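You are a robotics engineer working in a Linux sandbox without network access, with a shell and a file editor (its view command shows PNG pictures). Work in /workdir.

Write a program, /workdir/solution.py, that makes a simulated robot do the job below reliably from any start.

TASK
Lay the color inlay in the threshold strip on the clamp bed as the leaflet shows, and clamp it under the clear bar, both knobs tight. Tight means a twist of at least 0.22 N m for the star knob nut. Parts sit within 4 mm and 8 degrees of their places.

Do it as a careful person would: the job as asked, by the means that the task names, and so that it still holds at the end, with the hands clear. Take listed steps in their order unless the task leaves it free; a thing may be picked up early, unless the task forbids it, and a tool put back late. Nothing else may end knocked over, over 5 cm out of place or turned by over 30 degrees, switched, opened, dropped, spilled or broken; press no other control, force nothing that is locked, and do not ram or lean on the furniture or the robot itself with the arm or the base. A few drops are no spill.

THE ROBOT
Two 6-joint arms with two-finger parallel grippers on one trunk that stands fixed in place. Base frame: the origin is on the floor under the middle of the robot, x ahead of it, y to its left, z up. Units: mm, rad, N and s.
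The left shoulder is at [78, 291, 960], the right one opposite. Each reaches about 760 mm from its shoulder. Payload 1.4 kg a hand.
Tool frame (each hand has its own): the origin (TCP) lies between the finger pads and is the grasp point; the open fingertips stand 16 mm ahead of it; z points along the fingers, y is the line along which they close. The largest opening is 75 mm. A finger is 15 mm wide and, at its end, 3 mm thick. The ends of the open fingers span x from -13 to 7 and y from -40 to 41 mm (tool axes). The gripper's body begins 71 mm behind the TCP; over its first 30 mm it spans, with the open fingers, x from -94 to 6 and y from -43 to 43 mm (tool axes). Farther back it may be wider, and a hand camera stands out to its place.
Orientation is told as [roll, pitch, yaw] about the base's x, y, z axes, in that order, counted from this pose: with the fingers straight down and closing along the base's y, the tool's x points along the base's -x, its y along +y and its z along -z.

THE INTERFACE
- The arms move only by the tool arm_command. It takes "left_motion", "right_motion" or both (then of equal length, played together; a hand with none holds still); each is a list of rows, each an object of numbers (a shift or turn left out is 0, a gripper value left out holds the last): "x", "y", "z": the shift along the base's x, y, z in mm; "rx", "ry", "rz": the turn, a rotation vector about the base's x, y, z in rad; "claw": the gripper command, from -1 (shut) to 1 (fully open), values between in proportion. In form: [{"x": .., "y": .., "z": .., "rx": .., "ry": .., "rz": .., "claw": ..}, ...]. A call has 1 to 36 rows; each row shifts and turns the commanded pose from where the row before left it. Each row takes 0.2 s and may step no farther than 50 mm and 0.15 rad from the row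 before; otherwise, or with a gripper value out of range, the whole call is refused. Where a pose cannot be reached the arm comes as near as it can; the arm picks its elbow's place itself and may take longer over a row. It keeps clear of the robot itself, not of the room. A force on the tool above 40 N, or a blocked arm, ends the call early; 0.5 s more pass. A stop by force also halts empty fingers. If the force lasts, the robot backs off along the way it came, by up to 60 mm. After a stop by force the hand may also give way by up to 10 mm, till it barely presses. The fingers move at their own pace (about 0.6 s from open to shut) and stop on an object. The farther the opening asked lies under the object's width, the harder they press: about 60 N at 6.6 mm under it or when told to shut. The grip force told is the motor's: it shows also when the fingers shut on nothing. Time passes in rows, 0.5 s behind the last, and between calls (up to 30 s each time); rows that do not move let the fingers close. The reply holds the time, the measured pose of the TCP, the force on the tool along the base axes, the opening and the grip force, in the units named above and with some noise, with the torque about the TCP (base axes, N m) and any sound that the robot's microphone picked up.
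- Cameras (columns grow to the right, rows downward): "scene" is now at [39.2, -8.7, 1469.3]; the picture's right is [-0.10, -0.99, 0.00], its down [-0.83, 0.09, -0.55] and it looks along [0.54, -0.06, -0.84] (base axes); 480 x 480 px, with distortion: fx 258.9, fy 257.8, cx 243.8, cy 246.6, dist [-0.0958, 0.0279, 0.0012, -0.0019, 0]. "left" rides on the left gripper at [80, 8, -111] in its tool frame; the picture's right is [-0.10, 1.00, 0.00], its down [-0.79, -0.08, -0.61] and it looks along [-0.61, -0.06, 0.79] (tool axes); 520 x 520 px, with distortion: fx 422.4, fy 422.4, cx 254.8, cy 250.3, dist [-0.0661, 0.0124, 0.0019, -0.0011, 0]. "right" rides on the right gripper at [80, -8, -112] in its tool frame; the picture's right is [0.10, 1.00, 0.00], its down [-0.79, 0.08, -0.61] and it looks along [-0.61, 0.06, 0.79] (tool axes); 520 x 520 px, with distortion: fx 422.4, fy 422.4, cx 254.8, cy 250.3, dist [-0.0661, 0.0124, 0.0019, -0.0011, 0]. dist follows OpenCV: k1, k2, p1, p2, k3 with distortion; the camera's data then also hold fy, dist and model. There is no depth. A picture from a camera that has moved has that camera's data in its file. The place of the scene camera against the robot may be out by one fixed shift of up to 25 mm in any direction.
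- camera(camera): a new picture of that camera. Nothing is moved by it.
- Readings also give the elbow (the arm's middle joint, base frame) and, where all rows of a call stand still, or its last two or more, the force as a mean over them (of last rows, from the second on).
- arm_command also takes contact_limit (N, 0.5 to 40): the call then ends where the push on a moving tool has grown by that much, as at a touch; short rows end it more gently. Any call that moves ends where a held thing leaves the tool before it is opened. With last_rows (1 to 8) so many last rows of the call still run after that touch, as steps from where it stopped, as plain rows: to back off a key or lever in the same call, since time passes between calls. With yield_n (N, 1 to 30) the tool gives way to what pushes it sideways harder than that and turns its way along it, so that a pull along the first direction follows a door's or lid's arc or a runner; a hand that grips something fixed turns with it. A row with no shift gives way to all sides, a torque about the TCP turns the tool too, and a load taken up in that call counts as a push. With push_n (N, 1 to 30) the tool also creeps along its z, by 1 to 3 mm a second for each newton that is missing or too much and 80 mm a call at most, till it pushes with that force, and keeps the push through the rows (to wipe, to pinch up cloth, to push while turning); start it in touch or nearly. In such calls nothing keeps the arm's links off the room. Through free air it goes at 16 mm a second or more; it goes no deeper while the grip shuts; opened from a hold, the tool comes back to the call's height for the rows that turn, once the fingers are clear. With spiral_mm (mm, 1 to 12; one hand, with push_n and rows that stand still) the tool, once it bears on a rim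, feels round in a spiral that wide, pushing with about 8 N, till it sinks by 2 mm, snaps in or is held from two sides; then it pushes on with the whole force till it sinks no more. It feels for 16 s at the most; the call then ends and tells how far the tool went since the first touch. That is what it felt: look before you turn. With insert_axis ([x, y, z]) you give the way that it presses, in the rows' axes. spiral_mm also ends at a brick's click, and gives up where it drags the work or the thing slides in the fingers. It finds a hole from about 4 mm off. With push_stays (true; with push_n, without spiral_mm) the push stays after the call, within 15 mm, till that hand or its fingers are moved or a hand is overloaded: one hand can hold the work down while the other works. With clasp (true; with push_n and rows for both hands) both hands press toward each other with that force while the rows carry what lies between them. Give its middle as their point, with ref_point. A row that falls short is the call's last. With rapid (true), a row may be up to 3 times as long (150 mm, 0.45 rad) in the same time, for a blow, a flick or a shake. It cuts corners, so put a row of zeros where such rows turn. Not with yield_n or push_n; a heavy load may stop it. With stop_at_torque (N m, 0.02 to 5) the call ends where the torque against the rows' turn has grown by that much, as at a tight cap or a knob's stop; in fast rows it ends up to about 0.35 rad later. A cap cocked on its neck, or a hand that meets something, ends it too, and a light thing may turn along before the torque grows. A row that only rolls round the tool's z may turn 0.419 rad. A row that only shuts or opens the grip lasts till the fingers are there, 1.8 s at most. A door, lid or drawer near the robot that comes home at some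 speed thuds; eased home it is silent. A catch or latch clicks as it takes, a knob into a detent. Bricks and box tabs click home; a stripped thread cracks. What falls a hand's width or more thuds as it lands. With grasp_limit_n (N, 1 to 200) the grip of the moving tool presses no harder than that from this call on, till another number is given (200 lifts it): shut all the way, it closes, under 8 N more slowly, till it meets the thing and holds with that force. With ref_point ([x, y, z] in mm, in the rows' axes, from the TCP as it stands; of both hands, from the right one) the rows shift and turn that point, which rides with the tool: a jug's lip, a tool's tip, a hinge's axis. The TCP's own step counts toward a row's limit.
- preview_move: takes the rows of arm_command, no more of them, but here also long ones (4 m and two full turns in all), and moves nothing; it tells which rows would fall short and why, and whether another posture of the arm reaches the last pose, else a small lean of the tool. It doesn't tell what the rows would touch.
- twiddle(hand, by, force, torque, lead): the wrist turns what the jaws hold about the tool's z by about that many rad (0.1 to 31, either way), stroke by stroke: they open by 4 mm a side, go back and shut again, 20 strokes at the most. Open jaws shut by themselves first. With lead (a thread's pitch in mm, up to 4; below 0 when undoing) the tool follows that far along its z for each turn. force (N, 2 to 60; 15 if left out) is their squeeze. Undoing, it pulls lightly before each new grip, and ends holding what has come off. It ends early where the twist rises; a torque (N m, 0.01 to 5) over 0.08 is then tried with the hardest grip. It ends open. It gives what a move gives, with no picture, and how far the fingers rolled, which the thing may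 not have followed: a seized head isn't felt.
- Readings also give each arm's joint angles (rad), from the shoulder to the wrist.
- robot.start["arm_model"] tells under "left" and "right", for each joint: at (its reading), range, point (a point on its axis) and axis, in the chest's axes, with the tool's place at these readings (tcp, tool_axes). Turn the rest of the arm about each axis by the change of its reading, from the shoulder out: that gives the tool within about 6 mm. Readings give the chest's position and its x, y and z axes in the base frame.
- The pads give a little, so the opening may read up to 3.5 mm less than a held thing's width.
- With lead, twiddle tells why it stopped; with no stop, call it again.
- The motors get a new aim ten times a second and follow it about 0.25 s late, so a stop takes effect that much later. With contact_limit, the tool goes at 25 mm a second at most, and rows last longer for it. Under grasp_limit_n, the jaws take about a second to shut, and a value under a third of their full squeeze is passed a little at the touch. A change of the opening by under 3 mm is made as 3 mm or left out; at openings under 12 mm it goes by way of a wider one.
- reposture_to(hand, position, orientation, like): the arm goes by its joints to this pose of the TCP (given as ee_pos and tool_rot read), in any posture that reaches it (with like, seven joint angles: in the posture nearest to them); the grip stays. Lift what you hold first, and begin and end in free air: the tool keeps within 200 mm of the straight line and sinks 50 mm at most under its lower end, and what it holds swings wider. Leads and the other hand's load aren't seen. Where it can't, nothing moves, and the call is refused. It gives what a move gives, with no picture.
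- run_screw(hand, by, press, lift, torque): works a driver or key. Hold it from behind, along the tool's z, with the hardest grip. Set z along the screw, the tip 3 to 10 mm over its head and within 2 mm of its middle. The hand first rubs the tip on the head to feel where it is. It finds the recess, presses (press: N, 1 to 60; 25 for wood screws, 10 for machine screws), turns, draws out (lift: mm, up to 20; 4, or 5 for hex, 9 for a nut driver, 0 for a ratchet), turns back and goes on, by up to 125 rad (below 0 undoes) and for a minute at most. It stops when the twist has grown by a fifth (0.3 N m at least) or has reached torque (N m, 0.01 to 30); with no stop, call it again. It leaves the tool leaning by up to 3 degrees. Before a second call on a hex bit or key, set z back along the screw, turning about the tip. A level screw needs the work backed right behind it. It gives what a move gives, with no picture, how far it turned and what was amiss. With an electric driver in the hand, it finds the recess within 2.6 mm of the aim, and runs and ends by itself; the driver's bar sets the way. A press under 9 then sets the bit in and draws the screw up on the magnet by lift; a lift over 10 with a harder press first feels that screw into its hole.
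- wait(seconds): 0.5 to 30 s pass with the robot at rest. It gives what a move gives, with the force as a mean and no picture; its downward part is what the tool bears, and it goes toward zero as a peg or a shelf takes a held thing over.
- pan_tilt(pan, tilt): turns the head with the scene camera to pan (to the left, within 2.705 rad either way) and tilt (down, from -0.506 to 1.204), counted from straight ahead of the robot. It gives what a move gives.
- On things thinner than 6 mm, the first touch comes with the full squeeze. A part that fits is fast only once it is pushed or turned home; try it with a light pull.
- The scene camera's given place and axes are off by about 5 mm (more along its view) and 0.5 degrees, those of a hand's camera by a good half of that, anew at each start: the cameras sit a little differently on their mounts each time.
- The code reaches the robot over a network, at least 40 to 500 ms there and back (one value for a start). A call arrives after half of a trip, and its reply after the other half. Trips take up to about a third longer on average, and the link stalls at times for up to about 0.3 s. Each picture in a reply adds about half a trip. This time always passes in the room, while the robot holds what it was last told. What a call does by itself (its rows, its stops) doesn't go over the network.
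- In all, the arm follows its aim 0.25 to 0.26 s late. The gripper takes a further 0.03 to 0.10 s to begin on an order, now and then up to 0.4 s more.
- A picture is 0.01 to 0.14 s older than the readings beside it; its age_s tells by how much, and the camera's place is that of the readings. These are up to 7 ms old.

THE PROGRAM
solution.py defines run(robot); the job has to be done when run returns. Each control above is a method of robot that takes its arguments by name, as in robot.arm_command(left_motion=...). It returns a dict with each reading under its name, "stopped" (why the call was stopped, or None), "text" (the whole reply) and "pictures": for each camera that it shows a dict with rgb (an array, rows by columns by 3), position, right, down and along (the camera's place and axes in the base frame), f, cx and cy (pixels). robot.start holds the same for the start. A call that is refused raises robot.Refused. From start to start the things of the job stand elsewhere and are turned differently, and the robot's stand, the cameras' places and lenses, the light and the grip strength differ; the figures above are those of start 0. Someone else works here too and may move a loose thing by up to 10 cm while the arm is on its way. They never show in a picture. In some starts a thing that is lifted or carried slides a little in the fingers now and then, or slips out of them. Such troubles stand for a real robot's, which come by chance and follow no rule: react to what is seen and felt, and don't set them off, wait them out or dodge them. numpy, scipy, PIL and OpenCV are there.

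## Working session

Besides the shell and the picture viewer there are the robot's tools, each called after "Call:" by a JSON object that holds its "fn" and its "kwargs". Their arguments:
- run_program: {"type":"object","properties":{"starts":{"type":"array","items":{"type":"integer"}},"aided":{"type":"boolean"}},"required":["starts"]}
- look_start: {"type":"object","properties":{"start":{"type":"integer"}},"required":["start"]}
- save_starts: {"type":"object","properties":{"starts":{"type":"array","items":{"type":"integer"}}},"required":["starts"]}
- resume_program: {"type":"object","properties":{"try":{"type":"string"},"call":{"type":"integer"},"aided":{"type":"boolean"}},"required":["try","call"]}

Start 0 reads:
t: 0.0
left_ee_pos: [297.7, 153.3, 974.4]
left_tool_rot: [0.004, -0.005, -0.002]
left_wrist_force: [-0.2, -0.7, -1.0]
left_moment: [0.04, 0.01, 0.01]
left_grip_width: 75.1
left_finger_force: 0.2
left_joint angles: [0.483, 0.169, 0.0, 1.662, 1.306, 1.576, 0.482]
left_elbow: [117.1, 270.0, 1219.8]
right_ee_pos: [267.4, -457.4, 997.8]
right_tool_rot: [-0.019, 0.007, -0.004]
right_wrist_force: [1.0, 0.2, -0.4]
right_moment: [-0.04, -0.01, -0.02]
right_grip_width: 75.1
right_finger_force: 0.0
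right_joint angles: [-0.55, 0.091, 0.0, 1.662, 1.386, 1.59, -0.546]
right_elbow: [97.9, -323.3, 1222.9]
chest position: [0.0, -0.0, 960.0]
chest axes: [[1.0, 0.0004, 0.0], [-0.0004, 1.0, 0.0], [0.0, 0.0, 1.0]]
head pan, tilt: [-0.103, 0.993]
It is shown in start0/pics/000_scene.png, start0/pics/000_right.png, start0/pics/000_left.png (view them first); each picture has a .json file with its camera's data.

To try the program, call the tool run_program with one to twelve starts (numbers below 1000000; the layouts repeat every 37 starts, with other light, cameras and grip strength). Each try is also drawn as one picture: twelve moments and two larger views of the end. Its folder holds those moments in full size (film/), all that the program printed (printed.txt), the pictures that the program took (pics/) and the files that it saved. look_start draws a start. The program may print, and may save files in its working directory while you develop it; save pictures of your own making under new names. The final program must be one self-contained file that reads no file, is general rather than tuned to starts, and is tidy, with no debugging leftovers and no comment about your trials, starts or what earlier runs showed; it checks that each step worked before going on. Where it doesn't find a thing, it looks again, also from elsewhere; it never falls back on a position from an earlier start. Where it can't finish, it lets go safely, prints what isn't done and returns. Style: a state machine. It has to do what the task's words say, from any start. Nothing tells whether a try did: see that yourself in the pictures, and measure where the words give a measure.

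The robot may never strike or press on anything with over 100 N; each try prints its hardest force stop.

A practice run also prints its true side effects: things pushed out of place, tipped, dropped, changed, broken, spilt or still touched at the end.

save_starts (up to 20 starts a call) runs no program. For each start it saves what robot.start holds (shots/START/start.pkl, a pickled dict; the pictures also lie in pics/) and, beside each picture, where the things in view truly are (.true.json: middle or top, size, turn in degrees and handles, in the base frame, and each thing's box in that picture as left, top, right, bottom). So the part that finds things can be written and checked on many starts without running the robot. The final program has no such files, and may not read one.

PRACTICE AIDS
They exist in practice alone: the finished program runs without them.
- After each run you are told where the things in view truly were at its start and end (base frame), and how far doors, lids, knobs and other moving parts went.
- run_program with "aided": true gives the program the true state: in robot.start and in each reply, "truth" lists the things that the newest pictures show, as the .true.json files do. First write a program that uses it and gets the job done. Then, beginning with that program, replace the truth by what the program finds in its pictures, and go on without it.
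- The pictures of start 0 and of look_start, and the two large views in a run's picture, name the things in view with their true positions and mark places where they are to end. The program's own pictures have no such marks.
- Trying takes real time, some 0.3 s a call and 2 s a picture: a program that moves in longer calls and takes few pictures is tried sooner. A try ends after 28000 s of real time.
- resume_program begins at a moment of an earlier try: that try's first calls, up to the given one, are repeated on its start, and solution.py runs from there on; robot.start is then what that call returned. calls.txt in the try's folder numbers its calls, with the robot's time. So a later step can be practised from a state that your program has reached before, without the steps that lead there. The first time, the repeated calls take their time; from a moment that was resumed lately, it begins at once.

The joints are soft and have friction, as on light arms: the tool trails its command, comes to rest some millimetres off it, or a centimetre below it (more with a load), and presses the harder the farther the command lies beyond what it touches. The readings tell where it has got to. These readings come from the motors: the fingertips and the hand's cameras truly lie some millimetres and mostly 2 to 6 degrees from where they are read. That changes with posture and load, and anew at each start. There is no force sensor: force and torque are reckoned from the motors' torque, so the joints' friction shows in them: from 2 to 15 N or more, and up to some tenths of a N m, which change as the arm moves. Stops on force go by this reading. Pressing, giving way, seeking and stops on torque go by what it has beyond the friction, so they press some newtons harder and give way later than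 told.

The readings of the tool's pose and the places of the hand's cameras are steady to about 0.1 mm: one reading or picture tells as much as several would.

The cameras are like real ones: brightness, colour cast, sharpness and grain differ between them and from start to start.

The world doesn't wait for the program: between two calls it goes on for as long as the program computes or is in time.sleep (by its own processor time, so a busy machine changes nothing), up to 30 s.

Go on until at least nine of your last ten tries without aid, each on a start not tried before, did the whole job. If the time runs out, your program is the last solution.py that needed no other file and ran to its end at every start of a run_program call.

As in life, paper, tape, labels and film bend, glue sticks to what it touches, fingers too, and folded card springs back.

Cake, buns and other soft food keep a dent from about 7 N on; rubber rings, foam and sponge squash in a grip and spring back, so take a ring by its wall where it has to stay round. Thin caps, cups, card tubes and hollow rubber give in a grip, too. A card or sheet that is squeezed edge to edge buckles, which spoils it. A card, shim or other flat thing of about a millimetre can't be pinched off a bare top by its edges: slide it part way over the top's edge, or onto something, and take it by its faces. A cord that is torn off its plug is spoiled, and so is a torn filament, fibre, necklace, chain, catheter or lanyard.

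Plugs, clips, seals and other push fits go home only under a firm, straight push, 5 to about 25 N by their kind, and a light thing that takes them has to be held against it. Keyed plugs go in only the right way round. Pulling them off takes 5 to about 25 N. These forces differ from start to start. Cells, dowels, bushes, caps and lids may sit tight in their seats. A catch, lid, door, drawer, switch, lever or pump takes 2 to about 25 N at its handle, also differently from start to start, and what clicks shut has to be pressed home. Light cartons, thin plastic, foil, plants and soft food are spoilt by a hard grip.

```bash
cd /workdir; ls -laR . | head -50; cat start0/pics/*.json; nproc; free -g; python3 -V
```

```text
.:
total 16
drwxr-xr-x  4 agent agent 4096 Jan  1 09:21 .
drwxr-xr-x 22 root  root  4096 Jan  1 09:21 ..
drwxr-xr-x  2 agent agent 4096 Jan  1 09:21 pics
drwxr-xr-x  3 agent agent 4096 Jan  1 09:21 start0

./pics:
total 8
drwxr-xr-x 2 agent agent 4096 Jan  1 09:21 .
drwxr-xr-x 4 agent agent 4096 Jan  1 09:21 ..

./start0:
total 12
drwxr-xr-x 3 agent agent 4096 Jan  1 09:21 .
drwxr-xr-x 4 agent agent 4096 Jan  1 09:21 ..
drwxr-xr-x 2 agent agent 4096 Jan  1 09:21 pics

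./start0/pics:
total 1060
drwxr-xr-x 2 agent agent   4096 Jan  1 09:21 .
drwxr-xr-x 3 agent agent   4096 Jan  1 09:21 ..
-rw-r--r-- 1 agent agent    276 Jan  1  1970 000_left.json
-rw-r--r-- 1 agent agent 335177 Jan  1  1970 000_left.png
-rw-r--r-- 1 agent agent    276 Jan  1  1970 000_right.json
-rw-r--r-- 1 agent agent 391855 Jan  1  1970 000_right.png
-rw-r--r-- 1 agent agent    274 Jan  1  1970 000_scene.json
-rw-r--r-- 1 agent agent 332564 Jan  1  1970 000_scene.png
{"position": [216.9, 161.0, 1086.3], "right": [0.0983, 0.9952, 0.0029], "down": [0.7835, -0.0792, 0.6163], "along": [0.6136, -0.0583, -0.7875], "f": 422.4, "cx": 254.8, "cy": 250.3, "fy": 422.4, "dist": [-0.0661, 0.0124, 0.0019, -0.0011, 0], "model": "radial", "age_s": 0.107}{"position": [188.8, -462.7, 1110.2], "right": [-0.096, 0.9952, -0.0189], "down": [0.7911, 0.0878, 0.6054], "along": [0.6041, 0.0431, -0.7957], "f": 422.4, "cx": 254.8, "cy": 250.3, "fy": 422.4, "dist": [-0.0661, 0.0124, 0.0019, -0.0011, 0], "model": "radial", "age_s": 0.124}{"position": [39.2, -8.7, 1469.3], "right": [-0.1019, -0.9948, 0.0], "down": [-0.8338, 0.0854, -0.5454], "along": [0.5426, -0.0555, -0.8382], "f": 258.9, "cx": 243.8, "cy": 246.6, "fy": 257.8, "dist": [-0.0958, 0.0279, 0.0012, -0.0019, 0], "model": "radial", "age_s": 0.106}2
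               total        used        free      shared  buff/cache   available
Mem:               3           0           3           0           0           3
Swap:              0           0           0
Python 3.13.15
```

View /workdir/start0/pics/000_scene.png

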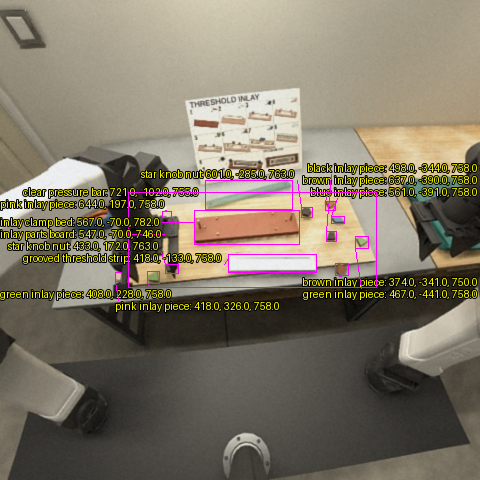

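View /workdir/start0/pics/000_right.png

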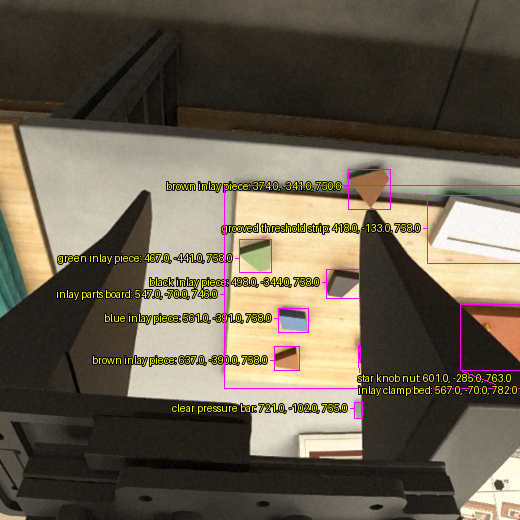

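View /workdir/start0/pics/000_left.png

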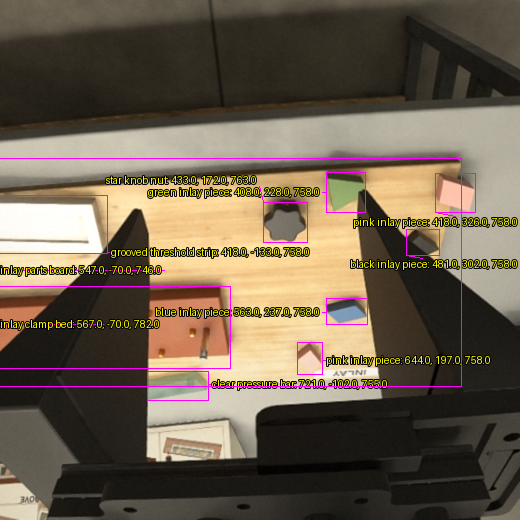

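Call:
{"fn": "save_starts", "kwargs": {"starts": [0,1,2,3,4,5,6,7,8,9,10,11,12,13,14,15,16,17,18,19]}}

```text
shots/0: start.pkl, pics/000_scene.true.json, pics/000_right.true.json, pics/000_left.true.json
shots/1: start.pkl, pics/000_scene.true.json, pics/000_right.true.json, pics/000_left.true.json
shots/2: start.pkl, pics/000_scene.true.json, pics/000_right.true.json, pics/000_left.true.json
shots/3: start.pkl, pics/000_scene.true.json, pics/000_right.true.json, pics/000_left.true.json
shots/4: start.pkl, pics/000_scene.true.json, pics/000_right.true.json, pics/000_left.true.json
shots/5: start.pkl, pics/000_scene.true.json, pics/000_right.true.json, pics/000_left.true.json
shots/6: start.pkl, pics/000_scene.true.json, pics/000_right.true.json, pics/000_left.true.json
shots/7: start.pkl, pics/000_scene.true.json, pics/000_right.true.json, pics/000_left.true.json
shots/8: start.pkl, pics/000_scene.true.json, pics/000_right.true.json, pics/000_left.true.json
shots/9: start.pkl, pics/000_scene.true.json, pics/000_right.true.json, pics/000_left.true.json
shots/10: start.pkl, pics/000_scene.true.json, pics/000_right.true.json, pics/000_left.true.json
shots/11: start.pkl, pics/000_scene.true.json, pics/000_right.true.json, pics/000_left.true.json
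shots/12: start.pkl, pics/000_scene.true.json, pics/000_right.true.json, pics/000_left.true.json
shots/13: start.pkl, pics/000_scene.true.json, pics/000_right.true.json, pics/000_left.true.json
shots/14: start.pkl, pics/000_scene.true.json, pics/000_right.true.json, pics/000_left.true.json
shots/15: start.pkl, pics/000_scene.true.json, pics/000_right.true.json, pics/000_left.true.json
shots/16: start.pkl, pics/000_scene.true.json, pics/000_right.true.json, pics/000_left.true.json
shots/17: start.pkl, pics/000_scene.true.json, pics/000_right.true.json, pics/000_left.true.json
shots/18: start.pkl, pics/000_scene.true.json, pics/000_right.true.json, pics/000_left.true.json
shots/19: start.pkl, pics/000_scene.true.json, pics/000_right.true.json, pics/000_left.true.json
```

Call:
{"fn": "look_start", "kwargs": {"start": 1}}

```text
t: 0.0
left_ee_pos: [311.8, 245.4, 1024.4]
left_tool_rot: [0.007, -0.005, 0.003]
left_wrist_force: [0.0, 0.3, -0.6]
left_moment: [0.0, -0.01, -0.01]
left_grip_width: 74.9
left_finger_force: 0.1
left_joint angles: [0.187, 0.119, 0.0, 1.522, 1.497, 1.578, 0.19]
left_elbow: [110.0, 290.0, 1222.1]
right_ee_pos: [290.3, -417.8, 971.3]
right_tool_rot: [-0.016, 0.005, -0.002]
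right_wrist_force: [-0.6, 0.4, 0.0]
right_moment: [-0.05, 0.0, 0.0]
right_grip_width: 74.9
right_finger_force: 0.0
right_joint angles: [-0.396, 0.099, 0.0, 1.756, 1.285, 1.588, -0.394]
right_elbow: [103.0, -317.9, 1222.9]
chest position: [-0.2, -0.1, 960.1]
chest axes: [[1.0, 0.0004, 0.0], [-0.0004, 1.0, 0.0], [0.0, 0.0, 1.0]]
head pan, tilt: [-0.087, 0.88]
pictures: runs/002_start1/pics/000_scene.png, runs/002_start1/pics/000_right.png, runs/002_start1/pics/000_left.png
```

```bash
cd /workdir; ls -R shots/0 runs; cat shots/0/pics/000_scene.true.json; python3 -c "
import pickle
d=pickle.load(open('shots/0/start.pkl','rb'))
for k,v in d.items():
    if k=='pictures':
        for c,p in v.items(): print(c,{a:(b if a!='rgb' else b.shape) for a,b in p.items()})
    else: print(k,':',v)
"; pip list 2>/dev/null
```

```text
runs:
002_start1

runs/002_start1:
pics

runs/002_start1/pics:
000_left.json
000_left.png
000_right.json
000_right.png
000_scene.json
000_scene.png

shots/0:
pics
start.pkl

shots/0/pics:
000_left.json
000_left.png
000_left.true.json
000_right.json
000_right.png
000_right.true.json
000_scene.json
000_scene.png
000_scene.true.json
{"time_s": 0.0, "things": [{"name": "grooved threshold strip", "centre": [418.0, -133.0, 758.0], "size": [264.0, 56.0, 13.0], "yaw": 84.0, "tilt": 0, "foot_top_z": [752.0, 765.0], "box": [228, 254, 316, 272]}, {"name": "blue inlay piece", "centre": [563.0, 237.0, 758.0], "size": [36.0, 30.0, 13.0], "yaw": 37.0, "tilt": 0, "foot_top_z": [752.0, 765.0]}, {"name": "blue inlay piece", "centre": [561.0, -391.0, 758.0], "size": [36.0, 30.0, 13.0], "yaw": -163.0, "tilt": 0, "foot_top_z": [752.0, 765.0], "box": [331, 216, 344, 223]}, {"name": "brown inlay piece", "centre": [637.0, -390.0, 758.0], "size": [36.0, 30.0, 13.0], "yaw": -166.0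, "tilt": 0, "foot_top_z": [752.0, 765.0], "box": [325, 201, 335, 210]}, {"name": "brown inlay piece", "centre": [374.0, -341.0, 750.0], "size": [36.0, 30.0, 13.0], "yaw": 48.0, "tilt": 28, "foot_top_z": [734.0, 767.0], "box": [335, 263, 348, 275]}, {"name": "green inlay piece", "centre": [467.0, -441.0, 758.0], "size": [36.0, 30.0, 13.0], "yaw": 116.0, "tilt": 0, "foot_top_z": [752.0, 765.0], "box": [355, 236, 368, 248]}, {"name": "green inlay piece", "centre": [408.0, 228.0, 758.0], "size": [36.0, 30.0, 13.0], "yaw": -170.0, "tilt": 0, "foot_top_z": [752.0, 765.0], "box": [147, 271, 159, 283]}, {"name": "pink inlay piece", "centre": [644.0, 197.0, 758.0], "size": [36.0, 30.0, 13.0], "yaw": -41.0, "tilt": 0, "foot_top_z": [752.0, 765.0], "box": [162, 211, 171, 217]}, {"name": "pink inlay piece", "centre": [418.0, 326.0, 758.0], "size": [36.0, 30.0, 13.0], "yaw": 1.0, "tilt": 0, "foot_top_z": [752.0, 765.0], "box": [115, 272, 121, 281]}, {"name": "black inlay piece", "centre": [481.0, 302.0, 758.0], "size": [30.0, 30.0, 13.0], "yaw": -128.0, "tilt": 0, "foot_top_z": [752.0, 765.0]}, {"name": "black inlay piece", "centre": [498.0, -344.0, 758.0], "size": [30.0, 30.0, 13.0], "yaw": -97.0, "tilt": 0, "foot_top_z": [752.0, 765.0], "box": [326, 231, 336, 241]}, {"name": "clear pressure bar", "centre": [721.0, -102.0, 755.0], "size": [336.0, 34.0, 12.0], "yaw": 106.0, "tilt": 8, "foot_top_z": [740.0, 771.0], "box": [205, 180, 292, 209]}, {"name": "star knob nut", "centre": [433.0, 172.0, 763.0], "size": [39.0, 35.0, 23.0], "yaw": -160.0, "tilt": 0, "foot_top_z": [752.0, 775.0], "box": [165, 264, 178, 273]}, {"name": "star knob nut", "centre": [601.0, -285.0, 763.0], "size": [39.0, 35.0, 23.0], "yaw": -172.0, "tilt": 0, "foot_top_z": [752.0, 775.0], "box": [301, 207, 312, 217]},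 {"name": "inlay parts board", "centre": [547.0, -70.0, 746.0], "size": [800.0, 310.0, 12.0], "yaw": -90.0, "tilt": 0, "foot_top_z": [740.0, 752.0], "box": [128, 192, 376, 287]}, {"name": "inlay clamp bed", "centre": [567.0, -70.0, 782.0], "size": [344.0, 96.0, 61.0], "yaw": -90.0, "tilt": 0, "foot_top_z": [752.0, 813.0], "box": [194, 210, 299, 244]}]}stopped : None
text : t: 0.0
left_ee_pos: [297.7, 153.3, 974.4]
left_tool_rot: [0.004, -0.005, -0.002]
left_wrist_force: [-0.2, -0.7, -1.0]
left_moment: [0.04, 0.01, 0.01]
left_grip_width: 75.1
left_finger_force: 0.2
left_joint angles: [0.483, 0.169, 0.0, 1.662, 1.306, 1.576, 0.482]
left_elbow: [117.1, 270.0, 1219.8]
right_ee_pos: [267.4, -457.4, 997.8]
right_tool_rot: [-0.019, 0.007, -0.004]
right_wrist_force: [1.0, 0.2, -0.4]
right_moment: [-0.04, -0.01, -0.02]
right_grip_width: 75.1
right_finger_force: 0.0
right_joint angles: [-0.55, 0.091, 0.0, 1.662, 1.386, 1.59, -0.546]
right_elbow: [97.9, -323.3, 1222.9]
chest position: [0.0, -0.0, 960.0]
chest axes: [[1.0, 0.0004, 0.0], [-0.0004, 1.0, 0.0], [0.0, 0.0, 1.0]]
head pan, tilt: [-0.103, 0.993]
t : 0.0
left_ee_pos : [297.7, 153.3, 974.4]
left_tool_rot : [0.004, -0.005, -0.002]
left_wrist_force : [-0.2, -0.7, -1.0]
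left_moment : [0.04, 0.01, 0.01]
left_grip_width : 75.1
left_finger_force : 0.2
left_joint angles : [0.483, 0.169, 0.0, 1.662, 1.306, 1.576, 0.482]
left_elbow : [117.1, 270.0, 1219.8]
right_ee_pos : [267.4, -457.4, 997.8]
right_tool_rot : [-0.019, 0.007, -0.004]
right_wrist_force : [1.0, 0.2, -0.4]
right_moment : [-0.04, -0.01, -0.02]
right_grip_width : 75.1
right_finger_force : 0.0
right_joint angles : [-0.55, 0.091, 0.0, 1.662, 1.386, 1.59, -0.546]
right_elbow : [97.9, -323.3, 1222.9]
chest position : [0.0, -0.0, 960.0]
chest axes : [[1.0, 0.0004, 0.0], [-0.0004, 1.0, 0.0], [0.0, 0.0, 1.0]]
head pan, tilt : [-0.103, 0.993]
scene {'position': array([  39.2,   -8.7, 1469.3]), 'right': array([-0.1019, -0.9948,  0.    ]), 'down': array([-0.8338,  0.0854, -0.5454]), 'along': array([ 0.5426, -0.0555, -0.8382]), 'f': 258.9, 'cx': 243.8, 'cy': 246.6, 'fy': 257.8, 'dist': array([-0.0958,  0.0279,  0.0012, -0.0019,  0.    ]), 'model': 'radial', 'age_s': 0.106, 'rgb': (480, 480, 3)}
right {'position': array([ 188.8, -462.7, 1110.2]), 'right': array([-0.096 ,  0.9952, -0.0189]), 'down': array([0.7911, 0.0878, 0.6054]), 'along': array([ 0.6041,  0.0431, -0.7957]), 'f': 422.4, 'cx': 254.8, 'cy': 250.3, 'fy': 422.4, 'dist': array([-0.0661,  0.0124,  0.0019, -0.0011,  0.    ]), 'model': 'radial', 'age_s': 0.124, 'rgb': (520, 520, 3)}
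left {'position': array([ 216.9,  161. , 1086.3]), 'right': array([0.0983, 0.9952, 0.0029]), 'down': array([ 0.7835, -0.0792,  0.6163]), 'along': array([ 0.6136, -0.0583, -0.7875]), 'f': 422.4, 'cx': 254.8, 'cy': 250.3, 'fy': 422.4, 'dist': array([-0.0661,  0.0124,  0.0019, -0.0011,  0.    ]), 'model': 'radial', 'age_s': 0.107, 'rgb': (520, 520, 3)}
arm_model : {'left': {'at': [0.48328, 0.16982, 0.0, 1.66208, 1.30603, 1.57603, 0.48154], 'range': [[-2.58309, 3.01942], [-1.53589, 2.05949], [0.0, 0.0], [0.03491, 3.05433], [-1.53589, 1.53589], [0.03491, 3.10669], [-2.05949, 2.05949]], 'point': [[60.0, 300.0, -40.9], [77.7, 290.7, 0.0], [77.7, 290.7, 0.0], [117.2, 270.0, 260.2], [340.5, 152.8, 254.9], [375.7, 134.3, 181.1], [340.9, 152.8, 145.6]], 'axis': [[0.0, 0.0, -1.0], [0.4647, 0.8855, 0.0], [0.0, 0.0, 0.0], [0.4647, 0.8855, 0.0], [0.4647, 0.8855, 0.0], [0.8855, -0.4647, 0.0037], [-0.0057, -0.0029, 1.0]], 'slides': [False, False, False, False, False, False, False], 'tcp': [297.7, 153.2, 14.4], 'tool_axes': [[-1.0, 0.0018, -0.0057], [0.0018, 1.0, 0.003], [0.0057, 0.0029, -1.0]]}, 'right': {'at': [-0.5496, 0.09041, 0.0, 1.66138, 1.38579, 1.59069, -0.54664], 'range': [[-2.58309, 3.01942], [-1.53589, 2.05949], [0.0, 0.0], [0.03491, 3.05433], [-1.53589, 1.53589], [0.03491, 3.10669], [-2.05949, 2.05949]], 'point': [[60.0, -300.0, -40.9], [77.1, -310.4, 0.0], [77.1, -310.4, 0.0], [97.4, -322.9, 262.9], [312.1, -454.4, 277.8], [346.0, -475.2, 204.0], [312.1, -455.3, 168.6]], 'axis': [[0.0, 0.0, 1.0], [0.5224, 0.8527, 0.0], [0.0, 0.0, 0.0], [0.5224, 0.8527, 0.0], [0.5224, 0.8527, 0.0], [-0.8527, 0.5224, -0.0041], [-0.0069, -0.0191, -0.9998]], 'slides': [False, False, False, False, False, False, False], 'tcp': [267.2, -457.6, 37.9], 'tool_axes': [[-1.0, 0.0031, 0.0068], [0.003, 0.9998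, -0.0191], [-0.0069, -0.0191, -0.9998]]}}
```

View /workdir/runs/002_start1/pics/000_scene.png

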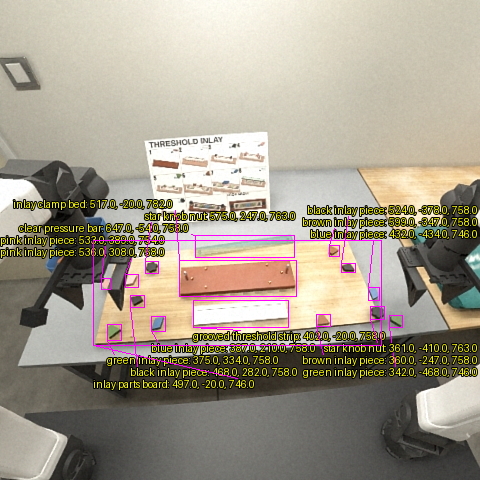

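```bash
cd /workdir; python3 -c "
import json,glob
for s in range(20):
    th={}
    for c in ['scene','left','right']:
        for t in json.load(open(f'shots/{s}/pics/000_{c}.true.json'))['things']:
            th[(t['name'],tuple(t['centre']))]=t
    print('---',s)
    if s<7:
      for k,t in th.items():
        print('  ',t['name'],t['centre'],t['size'],t['yaw'],t['tilt'],t['foot_top_z'],{a:b for a,b in t.items() if a not in ('name','centre','size','yaw','tilt','foot_top_z','box')})
    else:
      for k,t in th.items():
        if t['tilt']!=0 or 'piece' not in t['name'] or t['foot_top_z'][0]!=752: print('  ',t['name'],t['centre'],t['size'],t['yaw'],t['tilt'],t['foot_top_z'])
"
python3 -c "
import cv2,numpy as np
ims=[cv2.imread(f'shots/{s}/pics/000_scene.png') for s in range(20)]
ims=[i[60:400,30:450] for i in ims]
for k in range(2):
  cv2.imwrite(f'/tmp/m{k}.png',np.vstack([np.hstack(ims[k*9+r*3:k*9+r*3+3]) for r in range(3)]))
"
```

```text
--- 0
   grooved threshold strip [418.0, -133.0, 758.0] [264.0, 56.0, 13.0] 84.0 0 [752.0, 765.0] {}
   blue inlay piece [563.0, 237.0, 758.0] [36.0, 30.0, 13.0] 37.0 0 [752.0, 765.0] {}
   blue inlay piece [561.0, -391.0, 758.0] [36.0, 30.0, 13.0] -163.0 0 [752.0, 765.0] {}
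   brown inlay piece [637.0, -390.0, 758.0] [36.0, 30.0, 13.0] -166.0 0 [752.0, 765.0] {}
   brown inlay piece [374.0, -341.0, 750.0] [36.0, 30.0, 13.0] 48.0 28 [734.0, 767.0] {}
   green inlay piece [467.0, -441.0, 758.0] [36.0, 30.0, 13.0] 116.0 0 [752.0, 765.0] {}
   green inlay piece [408.0, 228.0, 758.0] [36.0, 30.0, 13.0] -170.0 0 [752.0, 765.0] {}
   pink inlay piece [644.0, 197.0, 758.0] [36.0, 30.0, 13.0] -41.0 0 [752.0, 765.0] {}
   pink inlay piece [418.0, 326.0, 758.0] [36.0, 30.0, 13.0] 1.0 0 [752.0, 765.0] {}
   black inlay piece [481.0, 302.0, 758.0] [30.0, 30.0, 13.0] -128.0 0 [752.0, 765.0] {}
   black inlay piece [498.0, -344.0, 758.0] [30.0, 30.0, 13.0] -97.0 0 [752.0, 765.0] {}
   clear pressure bar [721.0, -102.0, 755.0] [336.0, 34.0, 12.0] 106.0 8 [740.0, 771.0] {}
   star knob nut [433.0, 172.0, 763.0] [39.0, 35.0, 23.0] -160.0 0 [752.0, 775.0] {}
   star knob nut [601.0, -285.0, 763.0] [39.0, 35.0, 23.0] -172.0 0 [752.0, 775.0] {}
   inlay parts board [547.0, -70.0, 746.0] [800.0, 310.0, 12.0] -90.0 0 [740.0, 752.0] {}
   inlay clamp bed [567.0, -70.0, 782.0] [344.0, 96.0, 61.0] -90.0 0 [752.0, 813.0] {}
--- 1
   grooved threshold strip [402.0, -20.0, 758.0] [264.0, 56.0, 13.0] -90.0 0 [752.0, 765.0] {}
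   blue inlay piece [387.0, 210.0, 758.0] [36.0, 30.0, 13.0] -80.0 0 [752.0, 765.0] {}
   blue inlay piece [432.0, -434.0, 746.0] [36.0, 30.0, 13.0] -71.0 0 [740.0, 753.0] {}
   brown inlay piece [360.0, -247.0, 758.0] [36.0, 30.0, 13.0] -89.0 0 [752.0, 765.0] {}
   brown inlay piece [599.0, -347.0, 758.0] [36.0, 30.0, 13.0] 49.0 0 [752.0, 765.0] {}
   green inlay piece [342.0, -468.0, 746.0] [36.0, 30.0, 13.0] 159.0 0 [740.0, 753.0] {}
   green inlay piece [375.0, 334.0, 758.0] [36.0, 30.0, 13.0] 130.0 0 [752.0, 765.0] {}
   pink inlay piece [536.0, 308.0, 758.0] [36.0, 30.0, 13.0] 97.0 0 [752.0, 765.0] {}
   pink inlay piece [533.0, 389.0, 754.0] [36.0, 30.0, 13.0] 162.0 35 [737.0, 771.0] {}
   black inlay piece [468.0, 282.0, 758.0] [30.0, 30.0, 13.0] -149.0 0 [752.0, 765.0] {}
   black inlay piece [524.0, -378.0, 758.0] [30.0, 30.0, 13.0] 14.0 0 [752.0, 765.0] {}
   clear pressure bar [647.0, -54.0, 758.0] [336.0, 34.0, 12.0] 96.0 0 [752.0, 764.0] {}
   star knob nut [575.0, 247.0, 763.0] [39.0, 35.0, 23.0] -70.0 0 [752.0, 775.0] {}
   star knob nut [361.0, -410.0, 763.0] [39.0, 35.0, 23.0] -15.0 0 [752.0, 775.0] {}
   inlay clamp bed [517.0, -20.0, 782.0] [344.0, 96.0, 61.0] -90.0 0 [752.0, 813.0] {}
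   inlay parts board [497.0, -20.0, 746.0] [800.0, 310.0, 12.0] -90.0 0 [740.0, 752.0] {}
--- 2
   grooved threshold strip [412.0, 105.0, 758.0] [264.0, 56.0, 13.0] -96.0 0 [752.0, 765.0] {}
   blue inlay piece [351.0, 319.0, 758.0] [36.0, 30.0, 13.0] -73.0 0 [752.0, 765.0] {}
   blue inlay piece [608.0, -272.0, 758.0] [36.0, 30.0, 13.0] -97.0 0 [752.0, 765.0] {}
   brown inlay piece [579.0, -188.0, 758.0] [36.0, 30.0, 13.0] -12.0 0 [752.0, 765.0] {}
   brown inlay piece [497.0, -355.0, 758.0] [36.0, 30.0, 13.0] 19.0 0 [752.0, 765.0] {}
   green inlay piece [557.0, -331.0, 758.0] [36.0, 30.0, 13.0] 53.0 0 [752.0, 765.0] {}
   green inlay piece [466.0, 402.0, 758.0] [36.0, 30.0, 13.0] 37.0 0 [752.0, 765.0] {}
   pink inlay piece [544.0, 420.0, 758.0] [36.0, 30.0, 13.0] 175.0 0 [752.0, 765.0] {}
   pink inlay piece [543.0, 356.0, 758.0] [36.0, 30.0, 13.0] -110.0 0 [752.0, 765.0] {}
   black inlay piece [377.0, 415.0, 758.0] [30.0, 30.0, 13.0] -156.0 0 [752.0, 765.0] {}
   black inlay piece [334.0, -199.0, 754.0] [30.0, 30.0, 13.0] 102.0 32 [740.0, 769.0] {}
   clear pressure bar [710.0, -48.0, 746.0] [336.0, 34.0, 12.0] -90.0 0 [740.0, 752.0] {}
   star knob nut [422.0, 287.0, 763.0] [39.0, 35.0, 23.0] -52.0 0 [752.0, 775.0] {}
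   star knob nut [509.0, -200.0, 763.0] [39.0, 35.0, 23.0] -18.0 0 [752.0, 775.0] {}
   inlay clamp bed [517.0, 30.0, 782.0] [344.0, 96.0, 61.0] -90.0 0 [752.0, 813.0] {}
   inlay parts board [497.0, 30.0, 746.0] [800.0, 310.0, 12.0] -90.0 0 [740.0, 752.0] {}
--- 3
   grooved threshold strip [412.0, 17.0, 758.0] [264.0, 56.0, 13.0] -84.0 0 [752.0, 765.0] {}
   blue inlay piece [410.0, 364.0, 758.0] [36.0, 30.0, 13.0] 11.0 0 [752.0, 765.0] {}
   blue inlay piece [355.0, -270.0, 758.0] [36.0, 30.0, 13.0] 155.0 0 [752.0, 765.0] {}
   brown inlay piece [663.0, -234.0, 754.0] [36.0, 30.0, 13.0] 70.0 37 [740.0, 768.0] {}
   brown inlay piece [521.0, -328.0, 758.0] [36.0, 30.0, 13.0] 164.0 0 [752.0, 765.0] {}
   green inlay piece [603.0, -234.0, 758.0] [36.0, 30.0, 13.0] -179.0 0 [752.0, 765.0] {}
   green inlay piece [518.0, 287.0, 758.0] [36.0, 30.0, 13.0] -10.0 0 [752.0, 765.0] {}
   pink inlay piece [360.0, 221.0, 758.0] [36.0, 30.0, 13.0] -121.0 0 [752.0, 765.0] {}
   pink inlay piece [593.0, 329.0, 758.0] [36.0, 30.0, 13.0] -125.0 0 [752.0, 765.0] {}
   black inlay piece [483.0, 369.0, 758.0] [30.0, 30.0, 13.0] -24.0 0 [752.0, 765.0] {}
   black inlay piece [453.0, -382.0, 758.0] [30.0, 30.0, 13.0] 48.0 0 [752.0, 765.0] {}
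   clear pressure bar [617.0, -20.0, 758.0] [336.0, 34.0, 12.0] -90.0 0 [752.0, 764.0] {}
   star knob nut [447.0, 211.0, 763.0] [39.0, 35.0, 23.0] 169.0 0 [752.0, 775.0] {}
   star knob nut [587.0, -305.0, 763.0] [39.0, 35.0, 23.0] -172.0 0 [752.0, 775.0] {}
--- 4
   grooved threshold strip [258.0, -49.0, 758.0] [264.0, 56.0, 13.0] 96.0 0 [752.0, 765.0] {}
   blue inlay piece [252.0, 296.0, 758.0] [36.0, 30.0, 13.0] 8.0 0 [752.0, 765.0] {}
   blue inlay piece [358.0, -499.0, 746.0] [36.0, 30.0, 13.0] -15.0 0 [740.0, 753.0] {}
   brown inlay piece [425.0, -305.0, 758.0] [36.0, 30.0, 13.0] 155.0 0 [752.0, 765.0] {}
   brown inlay piece [503.0, -394.0, 758.0] [36.0, 30.0, 13.0] 75.0 0 [752.0, 765.0] {}
   green inlay piece [263.0, -491.0, 750.0] [36.0, 30.0, 13.0] 44.0 24 [735.0, 765.0] {}
   green inlay piece [442.0, 234.0, 758.0] [36.0, 30.0, 13.0] -112.0 0 [752.0, 765.0] {}
   pink inlay piece [466.0, 305.0, 758.0] [36.0, 30.0, 13.0] 112.0 0 [752.0, 765.0] {}
   pink inlay piece [327.0, 169.0, 758.0] [36.0, 30.0, 13.0] -36.0 0 [752.0, 765.0] {}
   black inlay piece [386.0, 326.0, 758.0] [30.0, 30.0, 13.0] -52.0 0 [752.0, 765.0] {}
   black inlay piece [322.0, -363.0, 758.0] [30.0, 30.0, 13.0] 138.0 0 [752.0, 765.0] {}
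   clear pressure bar [578.0, 71.0, 755.0] [336.0, 34.0, 12.0] 72.0 7 [740.0, 769.0] {}
   star knob nut [412.0, 173.0, 763.0] [39.0, 35.0, 23.0] -76.0 0 [752.0, 775.0] {}
   star knob nut [413.0, -391.0, 763.0] [39.0, 35.0, 23.0] -113.0 0 [752.0, 775.0] {}
   inlay clamp bed [417.0, -70.0, 782.0] [344.0, 96.0, 61.0] -90.0 0 [752.0, 813.0] {}
   inlay parts board [397.0, -70.0, 746.0] [800.0, 310.0, 12.0] -90.0 0 [740.0, 752.0] {}
--- 5
   grooved threshold strip [338.0, 91.0, 757.0] [264.0, 56.0, 13.0] 90.0 24 [740.0, 775.0] {}
   blue inlay piece [428.0, 342.0, 758.0] [36.0, 30.0, 13.0] -26.0 0 [752.0, 765.0] {}
   blue inlay piece [574.0, -265.0, 758.0] [36.0, 30.0, 13.0] -108.0 0 [752.0, 765.0] {}
   brown inlay piece [446.0, -298.0, 758.0] [36.0, 30.0, 13.0] -145.0 0 [752.0, 765.0] {}
   brown inlay piece [509.0, -241.0, 758.0] [36.0, 30.0, 13.0] -178.0 0 [752.0, 765.0] {}
   green inlay piece [381.0, -132.0, 758.0] [36.0, 30.0, 13.0] 78.0 0 [752.0, 765.0] {}
   green inlay piece [609.0, 323.0, 758.0] [36.0, 30.0, 13.0] 34.0 0 [752.0, 765.0] {}
   pink inlay piece [535.0, 474.0, 758.0] [36.0, 30.0, 13.0] -86.0 0 [752.0, 765.0] {}
   pink inlay piece [471.0, 485.0, 756.0] [36.0, 30.0, 13.0] -110.0 33 [740.0, 773.0] {}
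   black inlay piece [510.0, 303.0, 758.0] [30.0, 30.0, 13.0] 70.0 0 [752.0, 765.0] {}
   black inlay piece [330.0, -362.0, 746.0] [30.0, 30.0, 13.0] 77.0 0 [740.0, 753.0] {}
   clear pressure bar [617.0, 80.0, 758.0] [336.0, 34.0, 12.0] -90.0 0 [752.0, 764.0] {}
   star knob nut [544.0, 409.0, 763.0] [39.0, 35.0, 23.0] 45.0 0 [752.0, 775.0] {}
   star knob nut [590.0, -197.0, 763.0] [39.0, 35.0, 23.0] 148.0 0 [752.0, 775.0] {}
   folded crew t-shirt [521.0, -709.0, 769.0] [286.0, 372.0, 20.0] -89.0 0 [760.0, 779.0] {}
   folded crew t-shirt [538.0, -704.0, 749.0] [286.0, 372.0, 20.0] -91.0 0 [736.0, 762.0] {}
--- 6
   grooved threshold strip [452.0, 30.0, 758.0] [264.0, 56.0, 13.0] -90.0 0 [752.0, 765.0] {}
   blue inlay piece [430.0, 375.0, 758.0] [36.0, 30.0, 13.0] -132.0 0 [752.0, 765.0] {}
   blue inlay piece [401.0, -427.0, 746.0] [36.0, 30.0, 13.0] 162.0 0 [740.0, 753.0] {}
   brown inlay piece [401.0, -356.0, 758.0] [36.0, 30.0, 13.0] -15.0 0 [752.0, 765.0] {}
   brown inlay piece [460.0, -197.0, 758.0] [36.0, 30.0, 13.0] 125.0 0 [752.0, 765.0] {}
   green inlay piece [654.0, -247.0, 758.0] [36.0, 30.0, 13.0] 117.0 0 [752.0, 765.0] {}
   green inlay piece [572.0, 364.0, 758.0] [36.0, 30.0, 13.0] -101.0 0 [752.0, 765.0] {}
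   pink inlay piece [389.0, 313.0, 758.0] [36.0, 30.0, 13.0] -48.0 33 [739.0, 776.0] {}
   pink inlay piece [631.0, 401.0, 758.0] [36.0, 30.0, 13.0] 31.0 0 [752.0, 765.0] {}
   black inlay piece [505.0, 448.0, 755.0] [30.0, 30.0, 13.0] 33.0 90 [740.0, 770.0] {}
   black inlay piece [471.0, -271.0, 758.0] [30.0, 30.0, 13.0] -119.0 0 [752.0, 765.0] {}
   clear pressure bar [685.0, -4.0, 758.0] [336.0, 34.0, 12.0] -95.0 0 [752.0, 764.0] {}
   star knob nut [646.0, 335.0, 763.0] [39.0, 35.0, 23.0] -101.0 0 [752.0, 775.0] {}
   star knob nut [474.0, -420.0, 751.0] [39.0, 35.0, 23.0] -8.0 0 [740.0, 763.0] {}
--- 7
   grooved threshold strip [402.0, -93.0, 758.0] [264.0, 56.0, 13.0] -90.0 0 [752.0, 765.0]
   brown inlay piece [375.0, -295.0, 752.0] [36.0, 30.0, 13.0] -105.0 24 [740.0, 764.0]
   black inlay piece [567.0, 390.0, 753.0] [30.0, 30.0, 13.0] -4.0 33 [739.0, 767.0]
   clear pressure bar [729.0, -85.0, 754.0] [336.0, 34.0, 12.0] -77.0 9 [740.0, 768.0]
   star knob nut [617.0, 303.0, 763.0] [39.0, 35.0, 23.0] -93.0 0 [752.0, 775.0]
   star knob nut [579.0, -389.0, 763.0] [39.0, 35.0, 23.0] 59.0 0 [752.0, 775.0]
   inlay parts board [547.0, -20.0, 746.0] [800.0, 310.0, 12.0] -90.0 0 [740.0, 752.0]
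   inlay clamp bed [567.0, -20.0, 782.0] [344.0, 96.0, 61.0] -90.0 0 [752.0, 813.0]
--- 8
   grooved threshold strip [352.0, -20.0, 758.0] [264.0, 56.0, 13.0] -90.0 0 [752.0, 765.0]
   brown inlay piece [464.0, -446.0, 746.0] [36.0, 30.0, 13.0] 26.0 0 [740.0, 753.0]
   green inlay piece [285.0, -222.0, 755.0] [36.0, 30.0, 13.0] 130.0 26 [740.0, 771.0]
   black inlay piece [351.0, 392.0, 753.0] [30.0, 30.0, 13.0] 168.0 30 [740.0, 766.0]
   black inlay piece [322.0, -450.0, 746.0] [30.0, 30.0, 13.0] 75.0 0 [740.0, 753.0]
   clear pressure bar [635.0, -136.0, 746.0] [336.0, 34.0, 12.0] -91.0 0 [740.0, 752.0]
   star knob nut [478.0, 320.0, 763.0] [39.0, 35.0, 23.0] 137.0 0 [752.0, 775.0]
   star knob nut [278.0, -295.0, 752.0] [39.0, 35.0, 23.0] 136.0 5 [739.0, 766.0]
   inlay clamp bed [467.0, -20.0, 782.0] [344.0, 96.0, 61.0] -90.0 0 [752.0, 813.0]
   inlay parts board [447.0, -20.0, 746.0] [800.0, 310.0, 12.0] -90.0 0 [740.0, 752.0]
--- 9
   grooved threshold strip [432.0, -58.0, 758.0] [264.0, 56.0, 13.0] -80.0 0 [752.0, 765.0]
   brown inlay piece [372.0, -395.0, 751.0] [36.0, 30.0, 13.0] 107.0 90 [729.0, 773.0]
   pink inlay piece [445.0, 392.0, 754.0] [36.0, 30.0, 13.0] 29.0 23 [740.0, 768.0]
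   clear pressure bar [703.0, -180.0, 758.0] [336.0, 34.0, 12.0] -104.0 12 [740.0, 776.0]
   star knob nut [438.0, 243.0, 763.0] [39.0, 35.0, 23.0] -67.0 0 [752.0, 775.0]
   star knob nut [448.0, -249.0, 763.0] [39.0, 35.0, 23.0] 6.0 0 [752.0, 775.0]
   inlay parts board [547.0, -20.0, 746.0] [800.0, 310.0, 12.0] -90.0 0 [740.0, 752.0]
   inlay clamp bed [567.0, -20.0, 782.0] [344.0, 96.0, 61.0] -90.0 0 [752.0, 813.0]
--- 10
   grooved threshold strip [452.0, -20.0, 758.0] [264.0, 56.0, 13.0] -90.0 0 [752.0, 765.0]
   blue inlay piece [381.0, -411.0, 752.0] [36.0, 30.0, 13.0] 38.0 44 [732.0, 772.0]
   black inlay piece [521.0, -445.0, 746.0] [30.0, 30.0, 13.0] -170.0 0 [740.0, 753.0]
   clear pressure bar [726.0, -6.0, 755.0] [336.0, 34.0, 12.0] 105.0 8 [740.0, 769.0]
   star knob nut [601.0, 205.0, 763.0] [39.0, 35.0, 23.0] -102.0 0 [752.0, 775.0]
   star knob nut [568.0, -265.0, 763.0] [39.0, 35.0, 23.0] 110.0 0 [752.0, 775.0]
   inlay parts board [547.0, -20.0, 746.0] [800.0, 310.0, 12.0] -90.0 0 [740.0, 752.0]
   inlay clamp bed [567.0, -20.0, 782.0] [344.0, 96.0, 61.0] -90.0 0 [752.0, 813.0]
--- 11
   grooved threshold strip [395.0, 93.0, 758.0] [264.0, 56.0, 13.0] 76.0 0 [752.0, 765.0]
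   clear pressure bar [613.0, 189.0, 758.0] [336.0, 34.0, 12.0] 85.0 0 [752.0, 764.0]
   star knob nut [522.0, 387.0, 763.0] [39.0, 35.0, 23.0] -45.0 0 [752.0, 775.0]
   star knob nut [627.0, -204.0, 763.0] [39.0, 35.0, 23.0] 13.0 0 [752.0, 775.0]
   inlay parts board [497.0, 80.0, 746.0] [800.0, 310.0, 12.0] -90.0 0 [740.0, 752.0]
   inlay clamp bed [517.0, 80.0, 782.0] [344.0, 96.0, 61.0] -90.0 0 [752.0, 813.0]
--- 12
   grooved threshold strip [452.0, -70.0, 758.0] [264.0, 56.0, 13.0] -90.0 0 [752.0, 765.0]
   brown inlay piece [432.0, -485.0, 746.0] [36.0, 30.0, 13.0] -59.0 0 [740.0, 753.0]
   clear pressure bar [710.0, -232.0, 757.0] [336.0, 34.0, 12.0] 70.0 9 [740.0, 774.0]
   star knob nut [462.0, 219.0, 763.0] [39.0, 35.0, 23.0] -180.0 0 [752.0, 775.0]
   star knob nut [521.0, -432.0, 763.0] [39.0, 35.0, 23.0] 133.0 0 [752.0, 775.0]
   inlay parts board [547.0, -70.0, 746.0] [800.0, 310.0, 12.0] -90.0 0 [740.0, 752.0]
   inlay clamp bed [567.0, -70.0, 782.0] [344.0, 96.0, 61.0] -90.0 0 [752.0, 813.0]
--- 13
   grooved threshold strip [311.0, -104.0, 758.0] [264.0, 56.0, 13.0] 89.0 0 [752.0, 765.0]
   blue inlay piece [278.0, -499.0, 753.0] [36.0, 30.0, 13.0] 113.0 22 [740.0, 767.0]
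   clear pressure bar [597.0, -110.0, 758.0] [336.0, 34.0, 12.0] -94.0 0 [752.0, 764.0]
   star knob nut [404.0, 253.0, 763.0] [39.0, 35.0, 23.0] 124.0 0 [752.0, 775.0]
   star knob nut [330.0, -562.0, 751.0] [39.0, 35.0, 23.0] -26.0 0 [740.0, 763.0]
   inlay clamp bed [467.0, -120.0, 782.0] [344.0, 96.0, 61.0] -90.0 0 [752.0, 813.0]
   inlay parts board [447.0, -120.0, 746.0] [800.0, 310.0, 12.0] -90.0 0 [740.0, 752.0]
--- 14
   grooved threshold strip [295.0, 23.0, 758.0] [264.0, 56.0, 13.0] -85.0 0 [752.0, 765.0]
   green inlay piece [348.0, -434.0, 746.0] [36.0, 30.0, 13.0] 106.0 0 [740.0, 753.0]
   black inlay piece [401.0, 393.0, 752.0] [30.0, 30.0, 13.0] 178.0 28 [740.0, 765.0]
   clear pressure bar [612.0, -22.0, 755.0] [336.0, 34.0, 12.0] 85.0 17 [740.0, 771.0]
   star knob nut [524.0, 217.0, 763.0] [39.0, 35.0, 23.0] 46.0 0 [752.0, 775.0]
   star knob nut [310.0, -303.0, 763.0] [39.0, 35.0, 23.0] -98.0 0 [752.0, 775.0]
   inlay clamp bed [467.0, -20.0, 782.0] [344.0, 96.0, 61.0] -90.0 0 [752.0, 813.0]
   inlay parts board [447.0, -20.0, 746.0] [800.0, 310.0, 12.0] -90.0 0 [740.0, 752.0]
--- 15
   grooved threshold strip [381.0, 64.0, 758.0] [264.0, 56.0, 13.0] 86.0 0 [752.0, 765.0]
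   brown inlay piece [329.0, -208.0, 752.0] [36.0, 30.0, 13.0] 43.0 42 [732.0, 771.0]
   pink inlay piece [387.0, 448.0, 752.0] [36.0, 30.0, 13.0] 10.0 25 [740.0, 764.0]
   black inlay piece [411.0, -376.0, 756.0] [30.0, 30.0, 13.0] 61.0 34 [739.0, 772.0]
   clear pressure bar [617.0, 30.0, 758.0] [336.0, 34.0, 12.0] -90.0 0 [752.0, 764.0]
   star knob nut [549.0, 343.0, 763.0] [39.0, 35.0, 23.0] -76.0 0 [752.0, 775.0]
   star knob nut [411.0, -192.0, 763.0] [39.0, 35.0, 23.0] -71.0 0 [752.0, 775.0]
   inlay clamp bed [517.0, 30.0, 782.0] [344.0, 96.0, 61.0] -90.0 0 [752.0, 813.0]
   inlay parts board [497.0, 30.0, 746.0] [800.0, 310.0, 12.0] -90.0 0 [740.0, 752.0]
--- 16
   grooved threshold strip [430.0, -68.0, 758.0] [264.0, 56.0, 13.0] 110.0 0 [752.0, 765.0]
   brown inlay piece [473.0, -527.0, 746.0] [36.0, 30.0, 13.0] 9.0 0 [740.0, 753.0]
   pink inlay piece [580.0, 343.0, 746.0] [36.0, 30.0, 13.0] -71.0 0 [740.0, 753.0]
   clear pressure bar [667.0, -70.0, 758.0] [336.0, 34.0, 12.0] -90.0 0 [752.0, 764.0]
   star knob nut [402.0, 287.0, 763.0] [39.0, 35.0, 23.0] 53.0 0 [752.0, 775.0]
   star knob nut [536.0, -452.0, 763.0] [39.0, 35.0, 23.0] 135.0 0 [752.0, 775.0]
--- 17
   grooved threshold strip [402.0, 30.0, 758.0] [264.0, 56.0, 13.0] -90.0 0 [752.0, 765.0]
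   brown inlay piece [320.0, -301.0, 750.0] [36.0, 30.0, 13.0] 133.0 23 [735.0, 764.0]
   clear pressure bar [617.0, 30.0, 758.0] [336.0, 34.0, 12.0] -90.0 0 [752.0, 764.0]
   star knob nut [473.0, 373.0, 763.0] [39.0, 35.0, 23.0] -41.0 0 [752.0, 775.0]
   star knob nut [486.0, -433.0, 751.0] [39.0, 35.0, 23.0] -52.0 180 [740.0, 763.0]
   inlay clamp bed [517.0, 30.0, 782.0] [344.0, 96.0, 61.0] -90.0 0 [752.0, 813.0]
   inlay parts board [497.0, 30.0, 746.0] [800.0, 310.0, 12.0] -90.0 0 [740.0, 752.0]
--- 18
   grooved threshold strip [299.0, 105.0, 758.0] [264.0, 56.0, 13.0] -86.0 0 [752.0, 765.0]
   blue inlay piece [622.0, -116.0, 746.0] [36.0, 30.0, 13.0] 180.0 0 [740.0, 753.0]
   brown inlay piece [421.0, -349.0, 746.0] [36.0, 30.0, 13.0] 169.0 0 [740.0, 753.0]
   brown inlay piece [316.0, -368.0, 746.0] [36.0, 30.0, 13.0] -30.0 0 [740.0, 753.0]
   clear pressure bar [634.0, 78.0, 754.0] [336.0, 34.0, 12.0] -74.0 7 [740.0, 768.0]
   star knob nut [477.0, 366.0, 763.0] [39.0, 35.0, 23.0] -1.0 0 [752.0, 775.0]
   star knob nut [328.0, -301.0, 763.0] [39.0, 35.0, 23.0] 162.0 0 [752.0, 775.0]
   inlay clamp bed [467.0, 80.0, 782.0] [344.0, 96.0, 61.0] -90.0 0 [752.0, 813.0]
   inlay parts board [447.0, 80.0, 746.0] [800.0, 310.0, 12.0] -90.0 0 [740.0, 752.0]
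   folded crew t-shirt [471.0, -709.0, 769.0] [286.0, 372.0, 20.0] -89.0 0 [760.0, 779.0]
--- 19
   grooved threshold strip [402.0, -70.0, 758.0] [264.0, 56.0, 13.0] -90.0 0 [752.0, 765.0]
   green inlay piece [326.0, -365.0, 750.0] [36.0, 30.0, 13.0] -9.0 27 [735.0, 766.0]
   green inlay piece [403.0, 342.0, 746.0] [36.0, 30.0, 13.0] -65.0 0 [740.0, 753.0]
   clear pressure bar [645.0, -87.0, 758.0] [336.0, 34.0, 12.0] 89.0 0 [752.0, 764.0]
   star knob nut [446.0, 183.0, 763.0] [39.0, 35.0, 23.0] 171.0 0 [752.0, 775.0]
   star knob nut [467.0, -418.0, 763.0] [39.0, 35.0, 23.0] -170.0 0 [752.0, 775.0]
   inlay clamp bed [517.0, -70.0, 782.0] [344.0, 96.0, 61.0] -90.0 0 [752.0, 813.0]
   inlay parts board [497.0, -70.0, 746.0] [800.0, 310.0, 12.0] -90.0 0 [740.0, 752.0]
```

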